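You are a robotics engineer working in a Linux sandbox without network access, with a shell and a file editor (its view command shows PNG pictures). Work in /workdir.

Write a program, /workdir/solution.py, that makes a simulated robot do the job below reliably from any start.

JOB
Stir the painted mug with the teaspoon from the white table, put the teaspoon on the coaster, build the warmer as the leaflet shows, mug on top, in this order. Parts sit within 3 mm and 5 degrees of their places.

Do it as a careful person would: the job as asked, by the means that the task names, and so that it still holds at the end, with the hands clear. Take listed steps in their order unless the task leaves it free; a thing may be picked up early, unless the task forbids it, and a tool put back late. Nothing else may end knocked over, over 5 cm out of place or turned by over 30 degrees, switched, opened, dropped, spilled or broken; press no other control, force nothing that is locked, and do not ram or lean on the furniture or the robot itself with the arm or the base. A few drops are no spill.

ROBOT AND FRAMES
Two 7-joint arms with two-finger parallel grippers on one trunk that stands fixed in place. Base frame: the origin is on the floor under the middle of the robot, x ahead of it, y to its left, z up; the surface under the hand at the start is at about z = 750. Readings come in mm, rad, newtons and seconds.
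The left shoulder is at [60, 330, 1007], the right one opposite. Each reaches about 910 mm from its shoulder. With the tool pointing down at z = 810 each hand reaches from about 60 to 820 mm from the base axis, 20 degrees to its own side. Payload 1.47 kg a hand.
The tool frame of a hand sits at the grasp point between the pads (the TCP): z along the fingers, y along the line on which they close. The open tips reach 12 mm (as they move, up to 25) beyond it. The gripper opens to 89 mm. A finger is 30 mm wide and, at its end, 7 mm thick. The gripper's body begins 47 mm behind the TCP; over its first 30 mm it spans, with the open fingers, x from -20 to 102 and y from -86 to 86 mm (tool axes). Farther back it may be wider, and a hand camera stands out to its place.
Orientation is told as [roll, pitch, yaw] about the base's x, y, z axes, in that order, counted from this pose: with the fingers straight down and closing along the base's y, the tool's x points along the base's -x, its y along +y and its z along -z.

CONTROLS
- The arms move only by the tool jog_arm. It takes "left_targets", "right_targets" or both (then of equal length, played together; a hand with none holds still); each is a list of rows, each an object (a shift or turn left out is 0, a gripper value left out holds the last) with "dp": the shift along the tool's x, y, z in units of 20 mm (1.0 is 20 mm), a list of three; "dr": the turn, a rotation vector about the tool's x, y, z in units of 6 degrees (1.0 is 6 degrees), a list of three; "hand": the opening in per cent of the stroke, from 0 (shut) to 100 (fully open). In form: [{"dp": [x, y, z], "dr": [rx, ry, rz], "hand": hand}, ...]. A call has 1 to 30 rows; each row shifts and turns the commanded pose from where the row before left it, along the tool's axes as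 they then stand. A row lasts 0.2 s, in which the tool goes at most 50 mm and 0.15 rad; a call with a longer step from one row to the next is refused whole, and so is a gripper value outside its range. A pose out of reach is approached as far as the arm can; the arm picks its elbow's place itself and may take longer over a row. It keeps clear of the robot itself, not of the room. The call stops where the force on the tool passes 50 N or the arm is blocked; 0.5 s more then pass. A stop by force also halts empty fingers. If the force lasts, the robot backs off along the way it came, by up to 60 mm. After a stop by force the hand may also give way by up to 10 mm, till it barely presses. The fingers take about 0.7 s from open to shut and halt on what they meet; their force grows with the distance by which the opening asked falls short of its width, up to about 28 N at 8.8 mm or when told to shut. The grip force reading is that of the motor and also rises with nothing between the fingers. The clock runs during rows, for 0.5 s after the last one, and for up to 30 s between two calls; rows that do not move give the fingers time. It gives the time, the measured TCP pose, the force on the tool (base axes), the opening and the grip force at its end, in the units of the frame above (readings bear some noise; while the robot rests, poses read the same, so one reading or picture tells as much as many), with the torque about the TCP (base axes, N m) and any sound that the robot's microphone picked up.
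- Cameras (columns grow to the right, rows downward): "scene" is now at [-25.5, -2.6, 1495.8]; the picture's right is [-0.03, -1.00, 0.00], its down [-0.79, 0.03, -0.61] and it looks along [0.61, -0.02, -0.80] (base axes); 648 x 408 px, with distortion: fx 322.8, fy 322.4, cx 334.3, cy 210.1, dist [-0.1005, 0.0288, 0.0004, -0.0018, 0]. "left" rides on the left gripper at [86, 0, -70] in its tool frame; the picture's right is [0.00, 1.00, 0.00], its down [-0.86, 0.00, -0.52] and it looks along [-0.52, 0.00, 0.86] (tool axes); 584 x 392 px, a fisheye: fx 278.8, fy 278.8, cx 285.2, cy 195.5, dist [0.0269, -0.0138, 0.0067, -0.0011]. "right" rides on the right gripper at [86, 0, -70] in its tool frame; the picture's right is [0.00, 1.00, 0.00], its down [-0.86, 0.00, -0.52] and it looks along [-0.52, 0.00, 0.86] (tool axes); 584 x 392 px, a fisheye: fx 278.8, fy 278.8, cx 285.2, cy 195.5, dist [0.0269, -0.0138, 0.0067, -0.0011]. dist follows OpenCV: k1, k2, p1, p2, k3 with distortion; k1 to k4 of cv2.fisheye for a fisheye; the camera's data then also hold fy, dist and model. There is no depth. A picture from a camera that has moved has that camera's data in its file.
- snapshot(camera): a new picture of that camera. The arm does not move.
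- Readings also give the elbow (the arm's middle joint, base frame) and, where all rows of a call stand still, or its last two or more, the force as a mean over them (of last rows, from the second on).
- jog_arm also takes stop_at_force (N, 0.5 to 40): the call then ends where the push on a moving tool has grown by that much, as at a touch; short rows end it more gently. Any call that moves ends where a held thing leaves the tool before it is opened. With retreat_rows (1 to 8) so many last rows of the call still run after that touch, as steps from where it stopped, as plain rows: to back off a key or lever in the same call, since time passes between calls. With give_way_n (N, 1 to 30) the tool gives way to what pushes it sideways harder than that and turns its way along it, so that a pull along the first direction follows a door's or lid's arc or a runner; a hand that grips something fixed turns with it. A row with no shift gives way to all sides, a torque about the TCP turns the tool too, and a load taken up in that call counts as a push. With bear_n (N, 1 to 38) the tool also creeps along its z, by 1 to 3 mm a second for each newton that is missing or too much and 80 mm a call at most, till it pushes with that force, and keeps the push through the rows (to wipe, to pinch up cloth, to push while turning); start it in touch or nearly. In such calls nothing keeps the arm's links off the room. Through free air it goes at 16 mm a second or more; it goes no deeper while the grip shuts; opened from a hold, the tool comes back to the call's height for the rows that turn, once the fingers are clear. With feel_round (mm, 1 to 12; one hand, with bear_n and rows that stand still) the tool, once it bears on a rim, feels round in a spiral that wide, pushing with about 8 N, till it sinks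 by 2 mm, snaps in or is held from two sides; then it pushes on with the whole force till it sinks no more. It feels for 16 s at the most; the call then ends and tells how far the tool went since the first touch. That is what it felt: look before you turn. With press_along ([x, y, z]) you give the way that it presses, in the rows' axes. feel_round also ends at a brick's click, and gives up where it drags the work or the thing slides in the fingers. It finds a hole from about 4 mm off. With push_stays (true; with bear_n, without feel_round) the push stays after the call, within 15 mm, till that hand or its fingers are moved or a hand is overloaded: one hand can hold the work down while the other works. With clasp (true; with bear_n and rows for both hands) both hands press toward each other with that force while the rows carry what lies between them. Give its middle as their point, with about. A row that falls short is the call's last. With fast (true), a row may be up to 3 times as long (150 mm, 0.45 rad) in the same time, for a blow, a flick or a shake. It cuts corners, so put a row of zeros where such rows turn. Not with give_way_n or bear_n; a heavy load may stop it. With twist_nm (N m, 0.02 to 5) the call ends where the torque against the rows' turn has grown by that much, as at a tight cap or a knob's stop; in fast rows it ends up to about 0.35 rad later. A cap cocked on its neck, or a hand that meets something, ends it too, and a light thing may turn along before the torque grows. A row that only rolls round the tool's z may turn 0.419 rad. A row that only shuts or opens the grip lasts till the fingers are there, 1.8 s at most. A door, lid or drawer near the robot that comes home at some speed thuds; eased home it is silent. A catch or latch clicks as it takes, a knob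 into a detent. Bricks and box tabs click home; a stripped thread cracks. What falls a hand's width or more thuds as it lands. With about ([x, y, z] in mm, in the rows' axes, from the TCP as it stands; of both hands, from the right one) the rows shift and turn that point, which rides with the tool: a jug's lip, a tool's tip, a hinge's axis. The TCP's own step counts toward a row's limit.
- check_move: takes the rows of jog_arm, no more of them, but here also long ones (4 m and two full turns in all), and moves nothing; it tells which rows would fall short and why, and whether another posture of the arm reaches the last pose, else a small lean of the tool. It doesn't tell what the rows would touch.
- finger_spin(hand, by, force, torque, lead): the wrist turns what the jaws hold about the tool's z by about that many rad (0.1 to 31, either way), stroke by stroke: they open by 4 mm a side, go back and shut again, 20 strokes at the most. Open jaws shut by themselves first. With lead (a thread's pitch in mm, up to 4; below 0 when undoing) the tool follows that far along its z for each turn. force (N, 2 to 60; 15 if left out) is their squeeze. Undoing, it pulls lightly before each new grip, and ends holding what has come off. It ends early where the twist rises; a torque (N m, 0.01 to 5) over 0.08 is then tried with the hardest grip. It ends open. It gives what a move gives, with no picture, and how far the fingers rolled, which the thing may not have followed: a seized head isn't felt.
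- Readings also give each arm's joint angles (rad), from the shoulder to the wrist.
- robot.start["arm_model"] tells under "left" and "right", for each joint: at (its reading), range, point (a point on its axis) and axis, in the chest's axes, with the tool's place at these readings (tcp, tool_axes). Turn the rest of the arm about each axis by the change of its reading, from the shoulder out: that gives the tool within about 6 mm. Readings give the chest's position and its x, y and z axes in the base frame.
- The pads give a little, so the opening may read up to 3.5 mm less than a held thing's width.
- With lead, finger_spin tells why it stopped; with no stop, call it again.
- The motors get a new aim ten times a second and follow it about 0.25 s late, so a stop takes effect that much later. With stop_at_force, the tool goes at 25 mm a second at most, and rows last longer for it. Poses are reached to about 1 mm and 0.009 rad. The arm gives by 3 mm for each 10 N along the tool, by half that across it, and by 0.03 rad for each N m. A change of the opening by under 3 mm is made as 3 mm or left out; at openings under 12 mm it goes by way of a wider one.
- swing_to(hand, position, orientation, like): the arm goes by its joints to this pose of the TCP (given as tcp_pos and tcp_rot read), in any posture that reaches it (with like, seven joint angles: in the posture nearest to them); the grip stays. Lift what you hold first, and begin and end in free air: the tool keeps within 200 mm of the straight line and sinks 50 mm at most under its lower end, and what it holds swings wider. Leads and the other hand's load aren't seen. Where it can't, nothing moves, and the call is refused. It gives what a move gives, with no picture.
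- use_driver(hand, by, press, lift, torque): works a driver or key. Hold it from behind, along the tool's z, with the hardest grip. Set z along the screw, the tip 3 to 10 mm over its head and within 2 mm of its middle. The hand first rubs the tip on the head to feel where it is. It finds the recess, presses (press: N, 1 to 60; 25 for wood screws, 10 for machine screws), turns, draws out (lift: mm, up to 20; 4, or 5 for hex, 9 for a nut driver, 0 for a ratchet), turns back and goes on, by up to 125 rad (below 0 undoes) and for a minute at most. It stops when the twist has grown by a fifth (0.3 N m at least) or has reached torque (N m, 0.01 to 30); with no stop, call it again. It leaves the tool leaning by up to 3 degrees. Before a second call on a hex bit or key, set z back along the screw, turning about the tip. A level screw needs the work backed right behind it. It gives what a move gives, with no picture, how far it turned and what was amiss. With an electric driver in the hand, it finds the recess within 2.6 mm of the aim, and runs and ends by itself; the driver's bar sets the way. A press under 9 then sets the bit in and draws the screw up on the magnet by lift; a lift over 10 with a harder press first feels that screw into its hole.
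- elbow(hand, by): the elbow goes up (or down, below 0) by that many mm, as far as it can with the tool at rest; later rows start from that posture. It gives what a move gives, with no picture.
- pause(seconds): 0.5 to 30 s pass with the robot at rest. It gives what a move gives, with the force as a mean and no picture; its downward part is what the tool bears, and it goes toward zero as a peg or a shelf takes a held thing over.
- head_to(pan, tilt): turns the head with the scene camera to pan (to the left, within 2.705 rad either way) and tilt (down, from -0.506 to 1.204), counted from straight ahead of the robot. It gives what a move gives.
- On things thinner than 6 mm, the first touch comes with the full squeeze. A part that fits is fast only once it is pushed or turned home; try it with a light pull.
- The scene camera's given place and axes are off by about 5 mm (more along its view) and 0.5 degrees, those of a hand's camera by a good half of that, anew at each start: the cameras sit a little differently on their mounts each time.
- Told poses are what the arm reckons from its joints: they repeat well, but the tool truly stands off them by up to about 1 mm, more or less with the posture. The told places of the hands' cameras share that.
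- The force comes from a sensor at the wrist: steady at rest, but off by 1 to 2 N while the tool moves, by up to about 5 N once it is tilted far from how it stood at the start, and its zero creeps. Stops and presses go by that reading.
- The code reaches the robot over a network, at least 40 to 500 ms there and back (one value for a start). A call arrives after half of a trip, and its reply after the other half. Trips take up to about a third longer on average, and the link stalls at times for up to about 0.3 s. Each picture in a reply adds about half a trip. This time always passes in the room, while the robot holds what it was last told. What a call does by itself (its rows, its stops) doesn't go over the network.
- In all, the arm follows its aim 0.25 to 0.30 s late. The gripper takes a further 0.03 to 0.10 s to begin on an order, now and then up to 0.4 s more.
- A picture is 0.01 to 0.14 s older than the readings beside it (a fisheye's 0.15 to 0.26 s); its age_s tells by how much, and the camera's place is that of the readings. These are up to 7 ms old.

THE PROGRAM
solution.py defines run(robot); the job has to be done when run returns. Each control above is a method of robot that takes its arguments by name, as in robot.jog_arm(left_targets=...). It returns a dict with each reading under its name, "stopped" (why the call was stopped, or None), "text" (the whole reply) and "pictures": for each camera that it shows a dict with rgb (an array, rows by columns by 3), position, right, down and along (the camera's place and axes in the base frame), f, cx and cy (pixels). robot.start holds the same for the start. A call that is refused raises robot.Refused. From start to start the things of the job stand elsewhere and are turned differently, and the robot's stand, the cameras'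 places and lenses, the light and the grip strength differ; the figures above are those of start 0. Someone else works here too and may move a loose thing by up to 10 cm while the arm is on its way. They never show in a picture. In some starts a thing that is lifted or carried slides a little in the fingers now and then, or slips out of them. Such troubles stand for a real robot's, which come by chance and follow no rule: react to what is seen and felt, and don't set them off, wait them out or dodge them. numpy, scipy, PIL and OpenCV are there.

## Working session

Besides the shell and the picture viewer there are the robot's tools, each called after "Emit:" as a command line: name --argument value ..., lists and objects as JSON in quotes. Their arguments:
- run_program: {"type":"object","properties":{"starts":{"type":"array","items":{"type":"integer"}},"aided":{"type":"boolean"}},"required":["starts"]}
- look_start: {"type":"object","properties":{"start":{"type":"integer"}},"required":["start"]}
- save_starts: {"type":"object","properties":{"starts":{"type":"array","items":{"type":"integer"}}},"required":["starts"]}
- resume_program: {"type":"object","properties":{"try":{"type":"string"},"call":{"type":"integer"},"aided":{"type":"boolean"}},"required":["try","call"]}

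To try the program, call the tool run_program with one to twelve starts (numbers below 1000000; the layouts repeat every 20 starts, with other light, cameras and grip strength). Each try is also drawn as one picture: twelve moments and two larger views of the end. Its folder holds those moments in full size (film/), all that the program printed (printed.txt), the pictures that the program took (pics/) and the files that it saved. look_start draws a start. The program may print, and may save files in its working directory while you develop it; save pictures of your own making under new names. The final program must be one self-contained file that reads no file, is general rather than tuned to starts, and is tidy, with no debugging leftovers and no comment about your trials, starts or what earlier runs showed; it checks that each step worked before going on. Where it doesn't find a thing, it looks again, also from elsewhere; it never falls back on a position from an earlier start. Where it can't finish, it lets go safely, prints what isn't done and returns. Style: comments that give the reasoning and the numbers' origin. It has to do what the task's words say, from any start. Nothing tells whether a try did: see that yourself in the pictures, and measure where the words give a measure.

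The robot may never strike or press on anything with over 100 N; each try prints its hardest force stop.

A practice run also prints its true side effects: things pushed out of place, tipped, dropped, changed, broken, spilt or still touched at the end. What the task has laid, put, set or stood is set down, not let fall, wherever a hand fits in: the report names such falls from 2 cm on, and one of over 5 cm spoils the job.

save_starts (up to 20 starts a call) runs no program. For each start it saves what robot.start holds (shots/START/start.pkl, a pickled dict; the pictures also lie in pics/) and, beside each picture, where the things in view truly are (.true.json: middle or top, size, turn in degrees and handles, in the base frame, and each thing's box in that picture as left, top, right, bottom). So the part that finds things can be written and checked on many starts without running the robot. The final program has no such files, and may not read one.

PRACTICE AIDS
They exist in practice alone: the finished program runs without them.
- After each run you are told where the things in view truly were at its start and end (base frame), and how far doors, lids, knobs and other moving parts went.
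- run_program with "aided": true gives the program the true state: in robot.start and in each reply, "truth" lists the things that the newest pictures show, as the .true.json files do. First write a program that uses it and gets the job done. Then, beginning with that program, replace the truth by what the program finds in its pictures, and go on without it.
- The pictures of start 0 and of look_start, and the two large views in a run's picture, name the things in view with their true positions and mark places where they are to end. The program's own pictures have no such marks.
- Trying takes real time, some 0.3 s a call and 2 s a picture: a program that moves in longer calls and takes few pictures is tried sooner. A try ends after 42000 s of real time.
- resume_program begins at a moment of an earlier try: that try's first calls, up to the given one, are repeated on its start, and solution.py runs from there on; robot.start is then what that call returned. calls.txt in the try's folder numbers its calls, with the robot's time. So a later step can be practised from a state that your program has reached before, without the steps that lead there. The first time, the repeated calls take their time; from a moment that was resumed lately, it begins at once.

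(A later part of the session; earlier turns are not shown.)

```bash
cd /workdir && cat src/6_job.py
```

```text
# ----------------------------------------------------------------------- job

# Places, headings and tilts from which the left hand's camera sees the table, for a
# first and a second round; the right hand's are their mirror images.
SURVEYS = [[(450, 330, 1080, -25, 40), (450, 0, 1080, -20, 40), (600, 150, 1020, -80, 25)],
           [(450, 480, 1060, 10, 30), (330, 150, 1060, -40, 10), (560, 60, 1060, -10, 35)]]
WHOLE_TABLE = np.array([220, -700]), np.array([900, 600])

# The bowl, 28 mm wide, then keeps 5 mm from the mug's wall. The powder's lumps are
# gone after about 25 turns and the colour is even after 40.
STIR_RADIUS, STIR_TURNS = 18.0, 45

# A leg finds its socket from 1 mm off, which is about how well the hand can aim.
# Shifts for one try after another; the aim is least sure along the camera's view.
PECKS = [(0, 0), (0, 0), (-1.2, 0), (1.2, 0), (0, 1.2), (0, -1.2), (-1.5, 1.2), (1.5, -1.2), (-1.5, -1.2), (1.5, 1.2),
         (-2.6, 0), (2.6, 0)]


class Job:
    def __init__(self, robot):
        self.arms = [Arm(robot, 'left'), Arm(robot, 'right')]
        self.on_table = [Thing(kind) for kind in ('mug', 'base', 'coaster', 'board', 'tea light', 'teaspoon')]
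        self.mug, self.base, self.coaster, self.board, self.light, self.spoon = self.on_table
        self.legs = [Thing('leg', shift(x, y, BOARD_TOP), self.board) for x, y in RACK_HOLES]
        self.grate = Thing('grate', shift(45, 0, RAIL_TOP), self.board)
        self.things = self.on_table + self.legs + [self.grate]
        self.room = Room(self.things, self.arms)
        # The spoon stirs with its bowl just under the surface and the fingers over the rim.
        self.dip = Goal(self.mug, [shift(z=DRINK_LEVEL - 18) @ turn(Z, heading) @ turn(Y, 90 - lean) @ frame(-BOWL)
                                   for heading in HEADINGS for lean in (0, 10)])
        # It is longer than the coaster is wide: 6 mm back, its bowl rests well inside the edge.
        seats = [turn(Z, heading) @ shift(-6, 0, COASTER_TOP) @ face for heading in HEADINGS for face in (FACE_UP, FACE_DOWN)]
        self.lay = Goal(self.coaster, seats, push=3, near_hand=[self.coaster])
        self.turns = 0
        self.missed = []        # the holds that have failed since one last worked
        self.doubted = None     # the last place from which a thing seemed to have gone

    # -- finding

    def guesses(self, thing, views, corners):
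        """Where a loose thing may be: a list of (likelihood, pose)."""
        if thing.kind == 'leg' and thing.lost:
            holes = [self.board.pose @ shift(*hole, BOARD_TOP) for hole in RACK_HOLES]
            holes += [self.base.pose @ shift(*socket, BASE_FLOOR) for socket in SOCKETS]
            lines = Lines(thing, views, self.things, *corners)
            return [(0.5, hole) for hole in holes] + likely_legs(thing, lines, self.things, self.room.beyond)
        if thing.kind == 'leg':     # it may lie the other way round
            return [(1.0, thing.pose @ shift(z=LEG_SHOULDER) @ turn(X, 180))] * (thing.state == 'tipped leg')
        guesses = likely_poses(thing, views, self.things, *corners)
        if thing is self.spoon:
            guesses += likely_spoons(thing, Lines(thing, views, self.things, *corners), self.things, self.room.beyond)
        if thing is self.spoon and thing.lost:      # it may also lie face down, or lean on the rim inside the mug
            guesses = [(likelihood - doubt, pose @ face) for likelihood, pose in guesses if likelihood > 0.12
                       for face, doubt in ((FACE_UP, 0), (FACE_DOWN, 0.1))]
            on_rim = [self.mug.pose @ turn(Z, heading) @ shift(36, 0, MUG_RIM) for heading in range(0, 360, 10)]
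            guesses += [(0.5, spot @ turn(Y, 90 + lean) @ shift(along, 0, -2))
                        for spot in on_rim for lean, along in ((20, 34), (32, 44))]
        return guesses

    def find(self, thing, views, corners=None):
        """Update a thing's pose from the views. A part is looked for at its seat, a loose
        thing also between two corners, or as far round as someone may have moved it."""
        guesses = []
        if thing.parent is None:
            guesses = self.guesses(thing, views, corners or (thing.place[:2] - 220, thing.place[:2] + 220))
        else:
            was = thing.parent.pose
            self.find(thing.parent, views)
            if thing is self.grate and not thing.parent.has_left(was):
                thing.parent.pose = was     # the grate hides too much of it for a better fit
        found = locate(thing, views, self.things, guesses)
        if found:
            thing.lost = False
            self.room.claim(thing)
        if found and thing is self.light and thing.parent is None:
            # Its tilt is measured to some 4 degrees only; unless it hangs over an edge, it stands flat.
            flat = shift(*thing.place[:2], ground(thing.place, [self.board, self.base, self.coaster]))
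            thing.settled = angle(thing.pose[:3, 2], Z) < 9 and gap(flat, thing.pose)[0] < 4
            if thing.settled:
                thing.settle(flat)
        return found

    def survey(self, missing, views=()):
        """Look over the whole table with both hands."""
        views = list(views)
        for stations in SURVEYS:
            for arm in self.arms:
                for x, y, z, heading, tilt in stations:
                    self.room.travel(arm, shift(x, y * arm.out, z) @ aim(heading * arm.out, tilt))
                    views.append(arm.look())
                arm.calibrate(views[-len(stations):])
            missing = [thing for thing in missing if not self.find(thing, views, WHOLE_TABLE)]
            if not missing:
                return views
        raise Trouble(f'the {missing[0].kind} is nowhere to be seen')

    def watch_mug(self, view):
        """The mug is tall enough to be run into if someone moves it, so it is checked in passing."""
        mug, was = self.mug, self.mug.pose
        if mug.parent is None and not mug.lost and view.share(mug, self.things) > 0.7:
            if locate(mug, [view], self.things):
                mug.pose = was
            else:
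                self.find(mug, [view])

    def inspect(self, arm, thing, near, least=1):
        """Measure a thing from close by, in at least so many views; if it isn't seen, look from elsewhere."""
        views = []
        while len(views) < least + 2:
            self.room.travel(arm, self.room.vantage(arm, thing, near, views))
            views.append(arm.look())
            check_grip(views[-1], SLIDES)
            self.watch_mug(views[-1])
            if len(views) >= least and self.find(thing, views):
                return views
        if arm.load is not None:
            raise Trouble(f'the {thing.kind} is not where it was')
        thing.lose()
        if not self.find(thing, views):
            self.survey([thing], views)
        return views

    def last_look(self, arm, thing, views):
        """Just before the hand goes down: the thing must still be there. So close a view
        may be poor, so it isn't held twice against a place that a good view confirms."""
        view, was = arm.look(), thing.pose
        if view.share(thing, self.things) > 0.12:
            if locate(thing, [view], self.things) and not thing.has_left(was):
                measure(thing, views + [view], self.things)
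            else:
                thing.pose = was
                if self.doubted is None or thing.has_left(self.doubted):
                    self.doubted = was
                    raise Trouble(f'the {thing.kind} seems to have been moved')
        return view

    # -- handling

    def choose(self, thing, goals):
        """A plan, its hold and its goals: those asked for or, where a thing lies too awkwardly, a free spot."""
        for hold in sorted([thing.state] + MAKESHIFTS.get(thing.state, []), key=self.missed.count):
            for bound_for in [goals] * (hold == thing.state) + [[aside] for aside in asides(thing)]:
                if plan := self.room.plan(thing, hold, bound_for):
                    return plan, hold, bound_for
        if thing is not self.mug and self.mug.distance(carry(thing.pose, thing.skin)).min() < 80:
            self.set_aside(self.take(self.mug, asides(self.mug)))
        thing.lose()
        raise Trouble(f'no hand had the reach and the room for the {thing.kind}')

    def take(self, thing, goals):
        """Get a thing in hand so that it can go to all goals, if need be by way of a free spot. Returns the arm."""
        arm = thing.parent
        if isinstance(arm, Arm):
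            if all(self.room.serves(arm, goal) for goal in goals):
                return arm
            self.set_aside(arm)
        if thing.lost:      # it takes several views to tell how high and which way it has come to lie
            thing.pose = at_rest(thing, thing.pose, self.things)
            arm = min(self.arms, key=lambda arm: gap(arm.pose, thing.pose)[0])
            self.inspect(arm, thing, arm.command, 3)
        for _ in range(5):
            (arm, grip), hold, bound_for = self.choose(thing, goals)
            was = thing.pose
            views = self.inspect(arm, thing, was @ grip, 1 if hold == thing.kind else 3)
            if not thing.has_left(was):
                self.pick_up(arm, thing, hold, grip, views)
                if bound_for is goals:
                    return arm
                self.set_aside(arm)
        raise Trouble(f'no grip brings the {thing.kind} to its place')

    def pick_up(self, arm, thing, hold, grip, views):
        how, top = HOLDS[hold], thing.top
        arm.set_opening(how.wide)
        self.room.travel(arm, at_least(thing.pose @ grip, finger_points(how.wide), top + 8))
        self.last_look(arm, thing, views)
        self.missed.append(hold)
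        tool = thing.pose @ grip
        arm.approach(at_least(tool, finger_points(how.wide), top + 4), 4)
        if how.low:
            if not arm.move(raised(tool, 4), 4, touch=3):
                arm.move(raised(tool, -5), 1, touch=3)
            arm.rise(0.3 + max(0, tip_reach(how.most) - tip_reach(how.wide)))   # the tips come forward as they shut
        else:
            arm.move(tool, 5, touch=4, wait=1)
        if hold == 'teaspoon by a fingertip':
            ways = np.array([frame(40 * spoke) for spoke in spokes(12)])
            way = ways[self.room.clearance(ways @ thing.pose, thing.skin, [thing]).argmax()]
            arm.move(way @ arm.command, 4, touch=6)
            thing.lose()
            raise Trouble('the teaspoon had to be drawn into the open')
        held, arrived = inv(arm.pose) @ tool, gap(arm.pose, tool)[0] < 6
        if arrived:
            arm.set_opening(how.shut)
        if not how.least < arm.width < how.most:
            thing.lose()
            raise Trouble(f'the fingers {"missed" if arrived else "met something on their way to"} the {thing.kind}')
        # The pads centre and align it; only its offset along them remains.
        arm.load, arm.hold, thing.settled = thing, hold, False
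        thing.parent, thing.local = arm, frame(held[:3, 3] * (1, 0, 1)) @ inv(grip)
        arm.rise(22, step=5)
        self.missed.clear()

    def hover(self, arm, goal, height):
        """The best of a goal's seats, and the tool's pose with its load that high over it."""
        seat = goal.seats[self.room.seat_costs(arm, goal).argmin()]
        return seat, raised(goal.support.pose @ seat @ inv(arm.load.local), height)

    def set_aside(self, arm):
        aside = min(asides(arm.load), key=lambda goal: not self.room.serves(arm, goal))
        self.room.travel(arm, self.hover(arm, aside, 25)[1])
        arm.rise(-30, step=2, touch=3)
        arm.let_go()
        self.room.withdraw(arm)

    def bring(self, arm, goal, height):
        """Measure a goal's support and carry the load to that height over a seat. Returns the seat and the views."""
        was = goal.support.pose
        views = self.inspect(arm, goal.support, self.hover(arm, goal, 0)[1])
        if goal.support.has_left(was) and not self.room.serves(arm, goal):
            raise Trouble(f'the {goal.support.kind} has been moved out of reach')
        seat, tool = self.hover(arm, goal, height)
        self.room.travel(arm, tool)
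        return seat, views

    def take_aim(self, arm, goal, seat, views, slips):
        """The tool's pose that seats its load. With both measured in one picture, the camera's errors cancel."""
        view = self.last_look(arm, goal.support, views)
        check_grip(view, slips)
        score, seen = fit_load(view, (1, 0.4, 1, 0.3, 1, 1) if arm.load is self.mug else (1.2, 0.4, 0.3, 1, 2, 0))
        if score < 0.55 or arm.load is self.spoon:
            seen = arm.load.pose
        return goal.support.pose @ seat @ inv(seen) @ arm.pose

    def lower(self, arm, goal, tool):
        """Go down to a pose, or as far as the load lets the hand. Returns by how much it is short."""
        end = raised(tool, -3)
        if goal.support in goal.near_hand:      # the tips stay off it
            end = at_least(end, finger_points(arm.width), goal.support.top + 1.5)
        if not arm.approach(raised(tool, goal.depth + 3), goal.push):
            arm.move(end, 1.5, touch=goal.push)
        if goal.loose <= arm.miss(tool)[2] < goal.depth - 3:        # it has entered, but rubs
            arm.move(end, 1.5, touch=2 * goal.push)
        return arm.miss(tool)[2]

    def put(self, arm, goal):
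        """Lower the load into a seat, and let go only once it has gone down."""
        thing = arm.load
        seat, views = self.bring(arm, goal, goal.depth + 25)
        slips = SWINGS + SLIDES * (arm.hold == thing.kind)
        for tries, peck in enumerate(PECKS):
            tool = self.take_aim(arm, goal, seat, views, slips)
            views, slips = [], SWINGS       # a try may nudge the support, and it tells a slide by touch
            if goal.depth:
                tool = frame(carry(turn(Z, heading_of(tool)), (*peck, 0))) @ tool
            short = self.lower(arm, goal, tool)
            astray = thing is self.mug and norm(arm.miss(tool)[:2]) > 0.7 + 0.15 * tries     # nothing guides the mug
            if short < goal.loose and not astray:
                arm.let_go(goal.support)
                thing.local = seat
                self.room.withdraw(arm)
                return seat
            if goal.depth or short < goal.loose:        # it stands on the seat's rim, or on a seat that has none
                thing.pose = raised(thing.pose, goal.depth - short)
            arm.rise(5 + max(0, goal.depth - short), step=5, wait=1)
        raise Trouble(f'the {thing.kind} does not go down into its place')

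    def place(self, thing, goal, leeway):
        """Put a thing in its place, and see that it sits there within `leeway` (mm, degrees)."""
        arm = self.take(thing, [goal])
        seat = self.put(arm, goal)
        # A second view tells how deep a part has gone in; a mere shift shows best from above alone.
        self.inspect(arm, thing, arm.command, 2 if goal.depth else 1)
        if np.greater(gap(goal.support.pose @ seat, thing.pose), leeway).any():
            raise Trouble(f'the {thing.kind} does not sit right')
        thing.settle(seat)

    # -- the steps

    def look_round(self):
        views = self.survey(self.on_table)
        for arm in self.arms:
            arm.align([view for view in views if view.arm is arm], [self.mug, self.base, self.coaster], self.things)
        for thing in self.on_table:
            locate(thing, views, self.things)

    def stir(self):
        arm = self.take(self.spoon, [self.dip, self.lay])
        while self.turns < 2 * STIR_TURNS:
            seat, views = self.bring(arm, self.dip, 95)     # the spoon's tip is then 25 mm over the rim
            self.last_look(arm, self.mug, views)
            tool = self.mug.pose @ seat @ inv(self.spoon.local)
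            arm.move(raised(tool, 90))
            if arm.move(tool, 5, touch=4):
                raise Trouble('the teaspoon met something on its way into the mug')
            circle, opening = [frame(STIR_RADIUS * spoke) @ tool for spoke in spokes(6)], min(arm.width, 8)
            for _ in range(max(STIR_TURNS - self.turns, 15) // 5):
                arm.jog(circle * 5)
                self.turns += 5
            # The handle, 8 mm wide, narrows by 0.07 mm a mm. So it may creep back, and the opening tells how far.
            self.spoon.local = self.spoon.local @ shift(np.clip((arm.width - opening) / 0.07, -12, 0))
            arm.move(tool, wait=2)
            arm.rise(50, wait=10)       # out of the drink but still in the mug, to drip off
            if is_even(self.inspect(arm, self.mug, arm.command)[-1], self.mug):
                return
        print(f'The drink does not look even, though it has had {self.turns} turns.')

    def lay_spoon(self):
        self.place(self.spoon, self.lay, (11, 180))     # farther back, its handle would reach the table

    def mug_on_top(self):
        # The grate has 1.5 mm of play on its pins, so the mug goes midway between its middle and the base's.
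        x, y, _ = carry(inv(self.grate.pose), self.base.place).clip(-1.5, 1.5) / 2
        seats = [shift(x, y, PLATE) @ turn(Z, heading) for heading in (0, 180)]
        self.place(self.mug, Goal(self.grate, seats, loose=12, near_load=self.legs), (2, 3.5))

    def look_back(self):
        """The teaspoon has lain loose all the while, so someone may have moved it."""
        if self.spoon.parent is self.coaster:
            arm = min(self.arms, key=lambda arm: norm(arm.shoulder - self.spoon.place))
            self.inspect(arm, self.spoon, arm.rest)
        if isinstance(self.spoon.parent, Arm) or norm((self.spoon.place - self.coaster.place)[:2]) > 24:
            self.lay_spoon()

    def steps(self):
        def in_base(x, y, **how):
            seats = [shift(x, y, BASE_FLOOR) @ turn(Z, heading) for heading in HEADINGS]
            return Goal(self.base, seats, BASE_TOP - BASE_FLOOR, **how)

        yield self.look_round
        yield self.stir
        yield self.lay_spoon
        yield lambda: self.place(self.light, in_base(0, 0, loose=11.5, near_hand=[self.base]), (5, 12))
        # Near legs go to far sockets first, so that the others are not in the hand's way.
        midway = (self.base.place + self.legs[0].place) / 2
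        shoulder = min((arm.shoulder for arm in self.arms), key=lambda place: norm(midway - place))
        legs = sorted(self.legs, key=lambda leg: norm(leg.place - shoulder))
        sockets = sorted(SOCKETS, key=lambda socket: -norm(carry(self.base.pose, (*socket, 0)) - shoulder))
        for leg, socket in zip(legs, sockets):
            yield functools.partial(self.place, leg, in_base(*socket, loose=6, push=8), (4, 6))
        on_pins = [shift(z=BASE_FLOOR + LEG_SHOULDER) @ turn(Z, heading) for heading in (0, 90, 180, 270)]
        on_legs = Goal(self.base, on_pins, LEG_TOP - LEG_SHOULDER, loose=4, near_load=self.legs)
        yield lambda: self.place(self.grate, on_legs, (3.5, 2.5))
        yield self.mug_on_top
        yield self.look_back

    def free_hand(self, arm):
        if arm.width < STROKE - 3:
            arm.let_go()
            self.room.withdraw(arm)

    def persist(self, step):
        """Do a step; after a trouble, draw back and go at it again, every third time with a new grip."""
        for tries in itertools.count(1):
            try:
                for arm in self.arms:
                    if arm.load is None:
                        self.free_hand(arm)
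                    elif tries % 3 == 0:
                        self.set_aside(arm)
                return step()
            except Trouble as trouble:
                if tries == 8:
                    raise
                print(f'{trouble}; trying again')

    def clear_hands(self):
        """Set down what is still held, on a free spot or else right below, and draw back."""
        for arm in sorted(self.arms, key=lambda arm: arm.width):
            if arm.load is not None:
                with contextlib.suppress(Trouble):
                    self.set_aside(arm)
            if arm.load is not None:
                with contextlib.suppress(Trouble):
                    arm.rise(-headroom(arm.command, arm.bulk) - 3, step=3, touch=4)
            with contextlib.suppress(Trouble):
                self.free_hand(arm)
            with contextlib.suppress(Trouble):
                self.room.retire(arm)


def run(robot):
    job = Job(robot)
    to_do = ['finding the things', 'stirring', 'the teaspoon on the coaster', 'the tea light',
             'leg 1', 'leg 2', 'leg 3', 'leg 4', 'the grate', 'the mug on top', 'the last check']
    try:
        for step in job.steps():
            job.persist(step)
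            del to_do[0]
    except Trouble as trouble:
        print(f'Stopped: {trouble}. Not done: {", ".join(to_do)}.')
    finally:
        job.clear_hands()
```

```bash
cd /workdir && cat dev/dry.py && echo ------- && cat dev/spoondrops.py && echo ------- && cat dev/survey_test.py && echo ---- && cat dev/D && cat dev/ed.py
```

```text
# dry run with a fake robot and true poses: planning only
import sys,pickle,json,glob,os,time
os.chdir('/tmp')
for f in sorted(glob.glob('/workdir/src/*.py')): exec(compile(open(f).read(),f,'exec'))
np.set_printoptions(precision=1,suppress=True,linewidth=200)
NAMES={'teaspoon':'teaspoon','mug':'painted mug','coaster':'coaster','base':'warmer base','board':'warmer board','tea light':'tea light'}
def true_pose(kind,t):
    c=np.array(t['centre']);yaw=t['yaw']+(90 if kind in('grate','board') else 0)
    return frame(c-Z*t['size'][2]/2)@turn(Z,yaw)@shift(-18.5 if kind=='mug' else 0)
class Fake:
    class Refused(Exception): pass
    def __init__(s,n):
        s.start=pickle.load(open(f'/workdir/shots/{n}/start.pkl','rb')); s.r=dict(s.start); s.t=0; s.notes=[]
        s.truth={}
        for f in glob.glob(f'/workdir/shots/{n}/**/*.true.json',recursive=True):
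            j=json.load(open(f))
            for t in (j if isinstance(j,list) else j['things']): s.truth[t['name']]=t
    def pose(s,side): return frame(s.r[side+'_tcp_pos'],Rotation.from_euler('xyz',s.r[side+'_tcp_rot']).as_matrix()@FINGERS_DOWN)
    def walk(s,k):
        side='left' if 'left_targets' in k else 'right'; P=s.pose(side); out=[]
        for r in k[side+'_targets']: P=P@frame(np.array(r['dp'])*20)@turn(np.array(r['dr']),6); out.append(P)
        return side,out,k[side+'_targets']
    def jog_arm(s,**k):
        side,out,rows=s.walk(k); P=out[-1]; assert len(rows)<=30 and all(norm(r['dp'])<2.5 and norm(r['dr'])<1.43 for r in rows)
        s.r[side+'_tcp_pos']=P[:3,3]; s.r[side+'_tcp_rot']=Rotation.from_matrix(P[:3,:3]@FINGERS_DOWN).as_euler('xyz'); s.t+=.2*len(rows)+.8
        if 'hand' in rows[0]:
            w=rows[0]['hand']*.89; f=sys._getframe(4)
            if f.f_code.co_name=='pick_up' and abs(w-f.f_locals['how'].shut)<.1: w={'teaspoon':8,'tea light':37.4,'leg':12,'grate':3,'mug':80}[f.f_locals['thing'].kind]+58*('ends' in f.f_locals['hold'])
            s.r[side+'_width']=w
        return dict(s.r,stopped=None)
    def check_move(s,**k):
        side,out,_=s.walk(k); c=J.arms[side=='right'].posture(np.array(out))[1].max()
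        if c>PROHIBITIVE: s.notes.append('x')
        if c>PROHIBITIVE and os.environ.get('V'):
            a=J.arms[side=='right']; cs=a.posture(np.array(out))[1]; d=lambda P:f"{P[:3,3].round()} h{wrap(heading_of(P)):.0f} t{90-angle(P[:3,0],Z):.0f}"
            o=over; L=[]; globals()['over']=lambda v,e,l:(L.append(round(float(v[0]))),o(v,e,l))[1]; a.posture(out[cs.argmax()][None]); globals()['over']=o
            print(side,a.load and a.load.kind,d(a.pose),'->',d(out[-1]),'| worst',d(out[cs.argmax()]),'j6,span,j5,j7,wx',[L[i] for i in(0,1,3,5,6)])
        return {'text':'fall short' if c>PROHIBITIVE else ''}
    def swing_to(s,hand,position,orientation,like=None):
        s.notes.append('SWING'); s.r[hand+'_tcp_pos']=position; s.r[hand+'_tcp_rot']=orientation; return dict(s.r)
    def snapshot(s,camera):
        a=J.arms[camera=='right']; C=a.pose@a.camera; s.t+=.4
        return {'pictures':{camera:dict(a.lens,position=C[:3,3],right=C[:3,0],down=C[:3,1],along=C[:3,2])}}
def locate(th,views,things,guesses=()):
    if th.place[2]<0: th.pose=true_pose(th.kind,R.truth[NAMES[th.kind]])
    elif sys._getframe(2).f_code.co_name!='find': R.notes.append('%s%d'%(th.kind[:3] if th.kind!='tea light' else 'lig',10*views[-1].share(th,things)))
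    return True
likely_legs=likely_poses=lambda *a:[]; check_grip=measure=lambda *a:1; fit_load=lambda *a:(0,0); is_even=lambda v,m:R.notes.append("E%d"%(10*v.sees(carry(m.pose,np.vstack([r*spokes(3*r) for r in range(1,28,2)])+75*Z)).mean())) or True; Arm.calibrate=Arm.align=lambda *a:0
_i=Job.__init__
def init(s,r):
    global J; J=s; _i(s,r)
Job.__init__=init
Arm.is_wound=False
if os.environ.get('DROP'):
    rng=np.random.default_rng(int(os.environ['DROP'])); _p=Job.pick_up; _l=locate
    def locate(th,*a):
        if getattr(th,'fall',None) is not None: th.pose,th.fall=th.fall,None
        n=len(R.notes); _l(th,*a); del R.notes[n:]; return True
    def pick_up(s,arm,th,hold,grip,views):
        _p(s,arm,th,hold,grip,views)
        if hasattr(th,'fall'): R.notes.append('%s:%s%.0f'%(''.join(w[0] for w in hold.split()),arm.side[0],90-angle(arm.pose[:3,0],Z)))
        if th.kind in('leg','teaspoon') and not hasattr(th,'fall'):
            R.notes.append('|')
            while True:
                if th.kind=='teaspoon': P=s.mug.pose@turn(Z,rng.uniform(0,360))@shift(36,0,MUG_RIM)@turn(Y,90+26)@shift(39,0,-2); break
                p=th.place+(s.base.place-th.place)*rng.uniform(0,.7)+rng.normal(size=3)*40
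                P=at_rest(th,frame(p)@turn(Z,rng.uniform(0,360))@turn(Y,90)@shift(z=-35),s.things); pts=carry(P,SOLIDS['leg'][0].skin(5))
                if pts[:,2].max()<TABLE+25 and s.room.beyond(pts).max()<0 and min(o.distance(pts).min() for o in s.things if o is not th)>-1: break
            th.fall=P; R.r[arm.side+'_width']=0; arm.rise(1)
    Job.pick_up=pick_up; _pr=print
    def print(*a):
        if 'trying again' not in a[0]: _pr(*[str(x)[:70] for x in a])
    _ps=Job.persist
    def persist(s,step):
        try: _ps(s,step)
        except Trouble as e:
            R.notes.append('FAIL(%s)'%str(e)[:22])
            if not hasattr(step,'args'): raise
            th,g,_=step.args; pickle.dump([(t.kind,t.pose,t is th) for t in s.things],open(f'/tmp/fail_{n}_{len(R.notes)}.pkl','wb')); th.parent=g.support; th.local=g.seats[0]
            for a in s.arms: a.load=a.hold=None
    Job.persist=persist
for n in sys.argv[1:]:
    R=Fake(n); t0=time.time()
    if 'warmer board' not in R.truth: g=R.truth['warmer grate']; R.truth['warmer board']=dict(centre=carry(true_pose('grate',g),(-45,0,-4)),yaw=g['yaw'],size=[0,0,24])
    if not all(v in R.truth for v in NAMES.values()): print(n,'truth lacks',[v for v in NAMES.values() if v not in R.truth]); continue
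    run(R); print(n,'sim %.0f cpu %.0f'%(R.t,time.time()-t0),*R.notes)
-------
# practice only (aided): drop the spoon at awkward places again and again; the truth steps in where the search fails
_SP=[None]; _RNG=[]; _K=[0]
@_wrap(Arm,'look')
def _(old,s):
    v=old(s); _SP[0]=next((t for t in _TRUTH[0] if t['name']=='teaspoon'),_SP[0]); _SHOTS[-1].update(case=_K[0],lost=_J[0].spoon.lost); return v
@_wrap(Job,'find')
def _(old,s,th,views,corners=None):
    area=s.room.area; ok=old(s,th,views,corners); t=_SP[0]
    if th is s.spoon and t and (not ok or norm(carry(th.pose,(0,0,7))-t['centre'])>12 or th.state==th.kind and abs(wrap(bearing(th.pose[:3,0])-t['yaw']))>30):
        log('WRONG',t['centre'],t['yaw'],t['tilt']); s.room.area=area; R=[]
        for a in range(0,360,45):
            th.pose=frame(t['centre'])@turn(Z,t['yaw'])@turn(carry(turn(Z,a),Y),t['tilt'])@shift(z=-7); R.append((measure(th,views,s.things),th.pose))
        sc,th.pose=max(R,key=lambda r:r[0]); th.lost=False; log('TRUTHFIT %.2f'%sc,_vs(th)); s.room.claim(th); return True
    return ok
@_wrap(Job,'pick_up')
def _(old,s,arm,th,hold,grip,views): old(s,arm,th,hold,grip,views); log('HELD',hold,arm.width)
def _drop(s):
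    arm=s.take(s.spoon,[s.dip,s.lay]); rng=_RNG[0]; log('RECOVERED',_K[0])
    for _ in range(200):
        on,r=[(s.base,60),(s.base,75),(s.base,40),(s.base,70),(s.coaster,50),(s.mug,75),(s.mug,90),(s.board,90),(s.light,50)][rng.integers(9)]
        p=on.place+carry(turn(Z,rng.uniform(0,360)),r*X)
        P=shift(p[0],p[1],TABLE)@turn(Z,rng.uniform(0,360))@turn(Y,rng.uniform(-10,20)); tool=at_least(P@inv(s.spoon.local),arm.bulk,TABLE+25)
        T=np.array([raised(tool,h) for h in range(0,25,5)]); ok=s.room.clearance(T,arm.bulk)>18
        if ok.any() and s.room.surroundings(T[ok][:1],arm.bulk)[0]>0 and arm.posture(T[ok][:1])[1][0]<2: break
    s.room.travel(arm,T[ok][0]); a=arm.load; arm.load=None; arm.set_opening(20); arm.rise(15); arm.load=a; _K[0]+=1; _SP[0]=None; log('INJECT',_K[0],on.kind)
    with contextlib.suppress(Trouble): arm.set_opening(0)
def _steps(s):
    _RNG[:]=[np.random.default_rng(int(s.arms[0].lens['rgb'].sum()))]
    yield s.look_round
    for _ in range(8): yield lambda:_drop(s)
    yield lambda:(s.take(s.spoon,[s.dip,s.lay]),log('RECOVERED',_K[0]))
Job.steps=_steps
def print(*a): log('PRINT',*a)
-------
exec(open('/workdir/dev/vt.py').read())
R=collections.defaultdict(list); t0=time.time()
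for d in runs(sys.argv[1:]):
    sh,arms=load_run(d); S=[s for s in sh if s['tag']=='survey'][:6]; vs=[arms[s['side']].view(s) for s in S]
    TT={t.kind:t for s in S for t in true_things(s)}; J=Job.__new__(Job); _A=Arm; Arm=lambda *a:0; J.__init__(None); Arm=_A
    for th in J.on_table:
        ok=J.find(th,vs,WHOLE_TABLE); k=th.kind
        if k not in TT: continue
        e=norm(carry(th.pose,MID[k])-TT[k].centre); n={'base':4}.get(k,1); dy=wrap((bearing(th.pose[:3,0])-bearing(TT[k].pose[:3,0]))*n)/n*(k not in('coaster','tea light')); dt=angle(th.pose[:3,2],Z)-TT[k].tilt
        R[k].append((e,abs(dy),abs(dt)))
        if not ok or e>4.5 or abs(dy)>5 or abs(dt)>6: print(d[-12:],k,ok,np.array([e,dy,dt]))
for k in R: print(k,len(R[k]),np.median(R[k],0),np.max(R[k],0))
print(time.time()-t0)
----
#!/usr/bin/env python3
# one line per practice drop: D RUN
import sys,glob,re
for d in sorted(glob.glob(f'/workdir/runs/{sys.argv[1]}_start*')):
    out=d[-3:]+':'
    for l in open(d+'/log.txt'):
        w=l.split()
        if l.startswith('INJECT'): out+=f'\n  {w[1]} {w[2]}:'
        elif l.startswith('WRONG'): out+=' W'
        elif l.startswith('TRUTHFIT'): out+=w[1][1:]+'/t'+re.search(r'tilt \d+/(\d+)',l)[1] if 'tilt' in l else ''
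        elif l.startswith('PLAN') and w[-1]!='None': out+=' <'+('mug' if w[1]=='mug' else 'free' if 'free' in w else 'bowl' if 'bowl' in w else 'tip' if 'tipped' in w else 'aside' if 'table' in w else 'n')+'>'
        elif l.startswith('HELD'): out+=' held'+w[-1]
        elif l.startswith('PRINT'): out+=' !'+next((k for k in('Stopped','missed','met','slipped','moved','room','no way','stopped','nowhere','no grip','short') if k in l),l[6:30])
        elif l.startswith('RECOVERED'): out+=' OK'
        elif l.startswith('Traceback'): out+=' CRASH'
    print(out)
def sub(n,old,new):
    import glob
    p=glob.glob(f'/workdir/src/{n}_*.py')[0]; s=open(p).read(); assert s.count(old)==1,(s.count(old),old); open(p,'w').write(s.replace(old,new))
def between(n,a,b,new):
    import glob
    p=glob.glob(f'/workdir/src/{n}_*.py')[0]; s=open(p).read(); i=s.index(a); j=s.index(b,i+1) if b else len(s); open(p,'w').write(s[:i]+new+s[j:])
```

```bash
cd /workdir && cat dev/foot.py && echo ---- && cat dev/short.py && echo ---- && cat dev/inject.py && echo ---- && cat dev/faults.py; ls /tmp/*.py | head -80; ls runs | tr '\n' ' '; df -h /workdir | tail -1
```

```text
# ======== dev only: logging (truth, where given, is only logged, never used)
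import pickle, time, traceback, sys
np.set_printoptions(precision=1,suppress=True,linewidth=250)
_LOG=open('log.txt','w'); _T0=time.time(); _SHOTS=[]; _J=[]; _TRUTH=[[]]
_NAMES={'teaspoon':'teaspoon','mug':'painted mug','coaster':'coaster','base':'warmer base','board':'warmer board','tea light':'tea light','leg':'warmer leg','grate':'warmer grate'}
_MID={'teaspoon':(0,0,7),'mug':(18.1,0,51.5),'coaster':(0,0,3),'base':(0,0,9),'board':(0,0,12),'tea light':(0,0,11),'leg':(0,0,35),'grate':(0,0,9)}
_print=print
def log(*a): _print(*a,file=_LOG,flush=True)
def print(*a): _print(*a); log('PRINT',*a)
def _vs(th):
    c=[t for t in _TRUTH[0] if t['name']==_NAMES[th.kind]]
    if not c: return ''
    mid=carry(th.pose,_MID[th.kind]); t=min(c,key=lambda t:norm(t['centre']-mid)); d=mid-t['centre']
    n={'base':4,'grate':4,'board':4,'mug':1,'teaspoon':1}.get(th.kind)
    return f"{'ERR' if norm(d)>3.5 else 'err'} {d} tilt {angle(th.pose[:3,2],Z):.0f}/{t['tilt']}"+(f" dyaw {wrap((bearing(th.pose[:3,0])-t['yaw'])*n)/n:.1f}" if n else '')
def _wrap(owner,name):
    def deco(f):
        old=owner[name] if isinstance(owner,dict) else getattr(owner,name)
        new=lambda *a,**k:f(old,*a,**k)
        owner.__setitem__(name,new) if isinstance(owner,dict) else setattr(owner,name,new)
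    return deco
_N=[0]
@_wrap(Arm,'call')
def _(old,s,control,**k):
    _N[0]+=1
    try: r=old(s,control,**k)
    except Trouble as e: log('   .',_N[0],'REFUSED',str(e)[:200]); raise
    if control=='check_move':
        if 'fall short' in r['text']: log('   .',_N[0],'check',r['text'][r['text'].find('('):][:150])
    elif control=='snapshot':
        _TRUTH[0]=r.get('truth',[]); f=sys._getframe(); tags=[]
        while f: tags.append(f.f_code.co_name); th=f.f_locals.get('thing') if f.f_code.co_name in('inspect','last_look') else None; tags+=[_J[0].things.index(th)] if th else []; f=f.f_back
        tags=[t for t in tags if isinstance(t,int) or t in('survey','inspect','last_look','take','bring','put','place','stir')]
        _SHOTS.append(dict(n=_N[0],side=s.side,tool=s.pose,width=s.width,truth=_TRUTH[0],tag='survey' if tags[:1]==['survey'] else tags,pic={a:b for a,b in r['pictures'][s.side].items() if a!='rgb'},load=s.load and (s.load.kind,s.load.local.copy()),things=[(t.kind,t.pose.copy(),t is s.load) for t in _J[0].things]))
        log('   .',_N[0],'snap',len(_SHOTS)-1,tags)
    else:
        g=lambda n:np.array(r[f'{s.side}_{n}']); P=frame(g('tcp_pos'),Rotation.from_euler('xyz',g('tcp_rot')).as_matrix()@FINGERS_DOWN)
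        extra=[l.split('; the commanded')[0].replace('the force on the tool changed by as much as was asked','touch')[:140] for l in r['text'].split('\n') if not l.startswith(('left','right','chest','head','time_s'))]
        log('   .',_N[0],f'{time.time()-_T0:.0f}',r['time_s'],s.side[0],len(k.get(s.side+'_targets',[])) or control,P[:3,3],'h',round(heading_of(P)),'t',round(90-angle(P[:3,0],Z)),'F',g('contact_force'),'w',g('width'),'j',np.degrees(g('joint angles')).round().astype(int),*extra)
    return r
@_wrap(globals(),'locate')
def _(old,th,views,things,guesses=()):
    was=th.pose; t0=time.time(); _SC.clear(); ok=old(th,views,things,guesses); d=gap(was,th.pose)
    if ok and sys._getframe(2).f_code.co_name=='watch_mug': return ok
    log('LOC' if ok else 'MISS',th.kind,len(views),'views',len(guesses),'guesses','first %.2f best %.2f'%(_SC[0],max(_SC)),'share %.2f'%views[-1].share(th,things),th.place,'moved %.1f %.1f'%d,_vs(th),'%.1fs'%(time.time()-t0)); return ok
_SC=[]
@_wrap(globals(),'fit')
def _(old,*a): s=old(*a); _SC.append(s); return s
@_wrap(globals(),'check_grip')
def _(old,v,slips):
    if not v.load or v.load.state not in('leg','grate','mug'): return v.load and log('held',v.load.kind,_vs(v.load))
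    was=v.load.pose; _SC.clear(); old(v,slips); d=gap(was,v.load.pose)
    log('SLID' if d[0]>.01 else 'grip',v.load.kind,'%.2f %.2f'%(_SC[0],max(_SC[1:])),v.load.place-was[:3,3],'%.1f'%d[1],_vs(v.load))
@_wrap(globals(),'fit_load')
def _(old,v,spread,*a):
    sc,P=old(v,spread,*a)
    if not a: log('aim %.2f'%sc,carry(turn(Z,-heading_of(v.tool)),P[:3,3]-v.load.place),'%.1f'%gap(P,v.load.pose)[1])
    return sc,P
_SHORT=False
@_wrap(globals(),'is_even')
def _(old,v,m): r=old(v,m); log('EVEN',r,_J[0].turns); return r or _SHORT
@_wrap(Room,'plan')
def _(old,s,th,hold,goals):
    t0=time.time(); r=old(s,th,hold,goals)
    if not r: log('PLAN',hold,goals[0].support.kind,None); return r
    a,g=r; G=th.pose@g; log('PLAN',hold,goals[0].support.kind,a.side,round(heading_of(G)),round(90-angle(G[:3,0],Z)),'%.1fs'%(time.time()-t0)); return r
@_wrap(Job,'__init__')
def _(old,s,robot): _J[:]=[s]; old(s,robot)
@_wrap(Job,'put')
def _(old,s,arm,goal):
    n=len(_SHOTS); k=arm.load.kind; r=old(s,arm,goal); log('PUT',k,len(_SHOTS)-n-1); return r
@_wrap(Job,'lower')
def _(old,s,arm,goal,tool): r=old(s,arm,goal,tool); log('DOWN',arm.load.kind,arm.miss(tool)); return r
@_wrap(globals(),'run')
def _(old,robot):
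    for side in('left','right'):
        if side not in robot.start.setdefault('pictures',{}): _N[0]+=1; robot.start['pictures'][side]=robot.snapshot(camera=side)['pictures'][side]
    try: old(robot); log('END')
    except Exception: log(traceback.format_exc()); raise
    finally: pickle.dump(_SHOTS,open('shots.pkl','wb'))
----
STIR_TURNS=1; _SHORT=True; spokes_=spokes; spokes=lambda n: spokes_(1 if n==6 else n)
----
# practice only: let the load go at some row of the next travel (_DROP[0] = share of the way)
_DROP=[None]; _RNG=[]
@_wrap(Job,'__init__')
def _(old,s,robot): old(s,robot); _RNG[:]=[np.random.default_rng(int(robot.start['pictures']['left']['rgb'].sum()))]
@_wrap(Arm,'jog')
def _(old,s,poses,touch=None,**more):
    if _DROP[0] is None or s.load is None or len(poses)<9 or touch: return old(s,poses,touch,**more)
    k=int(_DROP[0]*(len(poses)-2)); _DROP[0]=None; poses=poses[:k+4]; rows=s.rows(poses); rows[s.side+'_targets'][k]['hand']=(s.width+4)/.89
    log('INJECT',s.load.kind,k); s.reply=s.call('jog_arm',**rows); s.command=poses[-1]; s.set_opening(0); log('DID NOT FALL'); return False
----
# practice only: in each job, drop the spoon (in the mug or on the way) and two legs, once each
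_CASE={}
@_wrap(Job,'pick_up')
def _(old,s,arm,th,hold,grip,views):
    old(s,arm,th,hold,grip,views); log('HELD',hold,arm.width)
    if th in _CASE: return
    _CASE[th]=1
    if th in (s.legs[0],s.legs[3]): _DROP[0]=_RNG[0].uniform(.25,1)
    if th is s.grate and _RNG[0].random()<.4: _DROP[0]=_RNG[0].uniform(.1,.6)
    if th is s.light and _RNG[0].random()<.4: _DROP[0]=_RNG[0].uniform(0,.2)
    if th is s.spoon and _RNG[0].random()<.7:
        s.bring(arm,s.dip,95); arm.rise(-_RNG[0].uniform(60,95)); a=arm.load; arm.load=None; arm.set_opening(14); arm.rise(40); arm.load=a; log('INJECT spoon in mug'); arm.set_opening(0)
/tmp/c1.py
/tmp/c2.py
/tmp/c3.py
/tmp/c4.py
/tmp/d1.py
/tmp/d2.py
/tmp/d3.py
/tmp/d4.py
/tmp/e.py
/tmp/e1.py
/tmp/e10.py
/tmp/e2.py
/tmp/e3.py
/tmp/e4.py
/tmp/e5.py
/tmp/e6.py
/tmp/e7.py
/tmp/e8.py
/tmp/e9.py
/tmp/ed1.py
/tmp/ed10.py
/tmp/ed11.py
/tmp/ed2.py
/tmp/ed3.py
/tmp/ed4.py
/tmp/ed5.py
/tmp/ed6.py
/tmp/ed7.py
/tmp/ed8.py
/tmp/ed9.py
/tmp/f1.py
/tmp/fk.py
/tmp/g1.py
/tmp/h1.py
/tmp/h2.py
/tmp/j3.py
/tmp/m1.py
/tmp/m2.py
/tmp/m3.py
/tmp/m4.py
/tmp/m5.py
/tmp/m6.py
/tmp/m7.py
/tmp/m8.py
/tmp/m9.py
/tmp/n1.py
/tmp/n2.py
/tmp/n3.py
/tmp/n4.py
/tmp/n5.py
/tmp/n6.py
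/tmp/n7.py
/tmp/r1.py
/tmp/r2.py
/tmp/s1.py
/tmp/s2.py
/tmp/s3.py
/tmp/s4.py
/tmp/s5.py
/tmp/s6.py
/tmp/s7.py
/tmp/s8.py
/tmp/t1.py
/tmp/t2.py
002_start0 003_start0 004_start0 005_start0 006_start0 007_start0 008_start0 009_start1 009_start2 009_start3 009_start4 009_start5 009_start6 010_start10 010_start11 010_start12 010_start13 010_start14 010_start17 010_start19 010_start21 010_start25 010_start7 010_start8 010_start9 011_start11 012_start0 013_start100 013_start101 013_start103 013_start105 013_start109 013_start111 013_start112 013_start114 014_start109 015_start109 016_start100 016_start101 016_start102 016_start103 016_start104 016_start105 016_start106 016_start107 016_start108 016_start109 016_start112 016_start114 017_start110 017_start111 017_start113 017_start115 017_start116 017_start117 017_start118 018_start113 019_start113 020_start119 020_start120 020_start121 020_start122 020_start123 020_start124 020_start125 020_start126 021_start127 021_start128 021_start129 021_start130 021_start131 021_start132 021_start133 021_start134 021_start135 021_start136 021_start137 021_start138 022_start139 022_start140 022_start141 022_start142 022_start143 022_start144 022_start145 022_start146 022_start147 022_start148 022_start149 022_start150 023_start151 023_start152 023_start153 023_start154 023_start155 023_start156 023_start157 023_start158 023_start159 023_start160 023_start161 023_start162 024_start163 024_start164 024_start165 024_start166 024_start167 024_start168 024_start169 024_start171 /dev/vda        252G  4.0G   78G   5% /
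```

```bash
cd /workdir && sed -i 's/^likely_legs=likely_poses=lambda/Lines=likely_spoons=likely_legs=likely_poses=lambda/' dev/dry.py && (OMP_NUM_THREADS=1 timeout 560 python3 dev/survey_test.py '021_*' > /tmp/sv1.txt 2>&1 &) ; OMP_NUM_THREADS=1 timeout 500 python3 dev/dry.py 3 11 2>&1 | cut -c1-400; DROP=1 OMP_NUM_THREADS=1 timeout 300 python3 dev/dry.py 5 2>&1 | cut -c1-500; cat /tmp/sv1.txt
```

```text
no hand had the reach and the room for the mug; trying again
the left arm finds no way; trying again
no hand had the reach and the room for the teaspoon; trying again
the left arm finds no way; trying again
the left arm finds no way; trying again
the left arm finds no way; trying again
the left arm finds no way; trying again
Stopped: the left arm finds no way. Not done: stirring, the teaspoon on the coaster, the tea light, leg 1, leg 2, leg 3, leg 4, the grate, the mug on top, the last check.
3 sim 44 cpu 10 mug0 bas0 coa0 boa0 lig0 tea0 mug0 bas0 coa0 boa0 lig0 tea0 x x x x x x x x x x x x x x x x x x x x x x x x x x x x x x x x x x x x x x x x x x x x x x x x x x x x x x x x x x x x x x x x x x x x x x x x x x x x x x x x x x x x x x x x x x x x x x x x x x x x x x x x x x x x x x x x x x x x x x x x x x x x x x x x x x x x x x x x x x x x x x x x
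no hand had the reach and the room for the mug; trying again
the left arm finds no way; trying again
no hand had the reach and the room for the teaspoon; trying again
the left arm finds no way; trying again
the left arm finds no way; trying again
the left arm finds no way; trying again
the left arm finds no way; trying again
Stopped: the left arm finds no way. Not done: stirring, the teaspoon on the coaster, the tea light, leg 1, leg 2, leg 3, leg 4, the grate, the mug on top, the last check.
11 sim 46 cpu 11 mug0 bas0 coa0 boa0 lig0 tea0 mug0 bas0 coa0 boa0 lig0 tea0 x x x x x x x x x x x x x x x x x x x x x x x x x x x x x x x x x x x x x x x x x x x x x x x x x x x x x x x x x x x x x x x x x x x x x x x x x x x x x x x x x x x x x x x x x x x x x x x x x x x x x x x x x x x x x x x x x x x x x x x x x x x x x x x x x x x x x x x x x x x x x x x x
Stopped: the left arm finds no way. Not done: stirring, the teaspoon o
5 sim 44 cpu 11 x x x x x x x x x x x x x x x x x x x x x x x x x x x x x x x x x x x x x x x x x x x x x x x x x x x x x x x x x x x x x x x x x x x x x x x x x x x x x x x x x x x x x x x x x x x x x x x x x x x x x x x x x x x x x x x x x x x x x x x x x x x x x x x x x x x x x x x x x x x x x x x x FAIL(the left arm finds no )
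```

```bash
cd /workdir && sed -i 's/if th.place\[2\]<0: th.pose=true_pose/if th.place[0]<-1000: th.pose=true_pose/' dev/dry.py; grep -n "place\[2\] *< *0\|place\[2\]<0" src/*.py dev/*.py; OMP_NUM_THREADS=1 timeout 300 python3 dev/dry.py 3 11 2>&1 | sed 's/ x//g' | cut -c1-400; DROP=1 OMP_NUM_THREADS=1 timeout 250 python3 dev/dry.py 5 2>&1 | sed 's/ x//g' | cut -c1-500; cat /tmp/sv1.txt
```

```text
3 sim 477 cpu 15 mug8 bas10 coa10 boa0 lig0 tea10 tea10 tea10 mug10 mug10 mug3 mug10 mug10 E10 coa10 coa6 tea10 mug8 lig10 lig10 bas9 bas7 mug7 mug10 lig10 leg7 leg7 mug10 bas8 bas2 mug7 mug10 leg7 mug9 leg7 leg6 bas7 bas4 mug8 mug9 leg7 leg10 leg7 bas5 bas5 mug10 leg7 mug9 leg10 leg6 mug7 bas5 bas3 mug9 leg10 mug10 gra10 gra9 bas4 bas1 mug10 mug10 gra9 mug10 mug10 mug10 gra8 gra2 mug10 tea9
11 sim 466 cpu 16 mug2 bas10 coa10 boa0 lig0 tea10 tea10 tea10 mug10 mug10 mug10 mug10 E10 coa9 coa7 tea10 lig10 lig10 mug7 bas9 bas7 mug7 mug9 lig10 leg7 leg6 bas8 bas4 mug7 leg7 leg10 leg7 bas7 bas5 mug7 leg7 leg10 leg7 mug9 bas6 bas3 mug9 leg7 leg10 leg7 mug7 bas5 bas4 mug10 leg10 mug9 gra10 gra9 mug10 bas2 bas1 mug10 mug8 gra9 mug10 mug10 mug10 gra9 gra2 mug10 tea9
5 sim 825 cpu 35 | t:r-4 E10 | tl:r-21 | tl:r48 | tl:l-21 | tl:l-12 l:r0
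```

```bash
cd /workdir; pgrep -af survey_test; cat /tmp/sv1.txt; cat /tmp/d1.py | head -40; cat /tmp/d4.py | head -40
```

```text
021_start136 mug True [11.22 35.08  0.  ]
mug 12 [1.1  0.43 0.  ] [11.22 35.08  0.  ]
base 12 [0.95 0.17 0.  ] [1.52 0.57 0.  ]
coaster 12 [0.84 0.   0.  ] [1.86 0.   0.  ]
board 12 [0.98 0.18 0.  ] [1.93 0.69 0.  ]
tea light 12 [0.96 0.   0.  ] [2.14 0.   3.36]
teaspoon 12 [1.8  0.49 0.4 ] [2.52 1.26 1.13]
318.6832232475281
exec(open('/workdir/dev/vt.py').read())
def drops():
    out=[]
    for d in runs(['017_*']):
        sh,arms=load_run(d); D=[s for s in sh if 'dropped' in s['tag']]
        for i in range(0,len(D)-2,3):
            three=D[i:i+3]; things,th=believed(three[0]); views=[]
            for s in three: a=copy.copy(arms[s['side']]); views.append(a.view(s))
            c=[t for x in three for t in x['truth'] if t['name']==NAMES[th.kind] and all(o is th or o.kind!=th.kind or norm(carry(o.pose,MID[o.kind])-t['centre'])>6 for o in things)]
            out.append((th,things,views,c[0]))
    return out
def real():
    out=[]
    for d,ns in(('016_start104',(227,230,233)),('016_start114',(310,325,328))):
        sh,arms=load_run('/workdir/runs/'+d); three=[s for s in sh if int(s['name'][-5:-2]) in ns]
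        things,_=believed(three[-1]); views=[copy.copy(arms[s['side']]).view(s) for s in three]
        T=[t for x in three for t in x['truth'] if t['name']=='warmer leg']
        things=[o for o in things if o.kind!='leg' or any(norm(carry(o.pose,MID['leg'])-t['centre'])<4 for t in T)]
        c=[t for t in T if all(o.kind!='leg' or norm(carry(o.pose,MID[o.kind])-t['centre'])>6 for o in things)]
        th=Thing('leg',frame(np.array(c[0]['centre'])+(20,20,0))); out.append((th,things+[th],views,c[0]))
    return out
def inside_of(things):
    r=Room(things,[])
    for t in things:
        if t.place[2]>0: r.claim(t)
    f=r.area.equations
    return lambda s:(s[...,:2]@f[:,:2].T+f[:,2]).max(-1)<-3
exec(open('/tmp/d1.py').read())
for d in runs(['017_start111','017_start116','017_start118']):
    for s in shots(d):
        L=[[int(x) for x in t['centre'][:2]] for t in s['truth'] if t['name']=='warmer leg' and t['tilt']>5]
        if L: print(s['name'][4:],L,end='; ')
    print()
D=[d for d in drops() if d[0].kind=='leg' and d[2][0].name[4:11] in('111/190','116/192','117/153','118/162')]; ims=[]
for th,things,views,t in D:
    G=[(l,g) for l,g in likely_legs(th,views,things,th.place[:2]-280,th.place[:2]+280,inside_of(things)) if abs(g[2,2])<.7 and norm(carry(g,35*Z)-t['centre'])<20]
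    th.lost=True; locate(th,views,things,G); P=th.pose
    for v in views: ims.append(draw(v,[th],things,size=250,dot=5))
    th.pose=frame(t['centre']-carry(P,35*Z))@P
    for v in views: ims.append(draw(v,[th],things,size=250,dot=5))
tile(ims,6)
```

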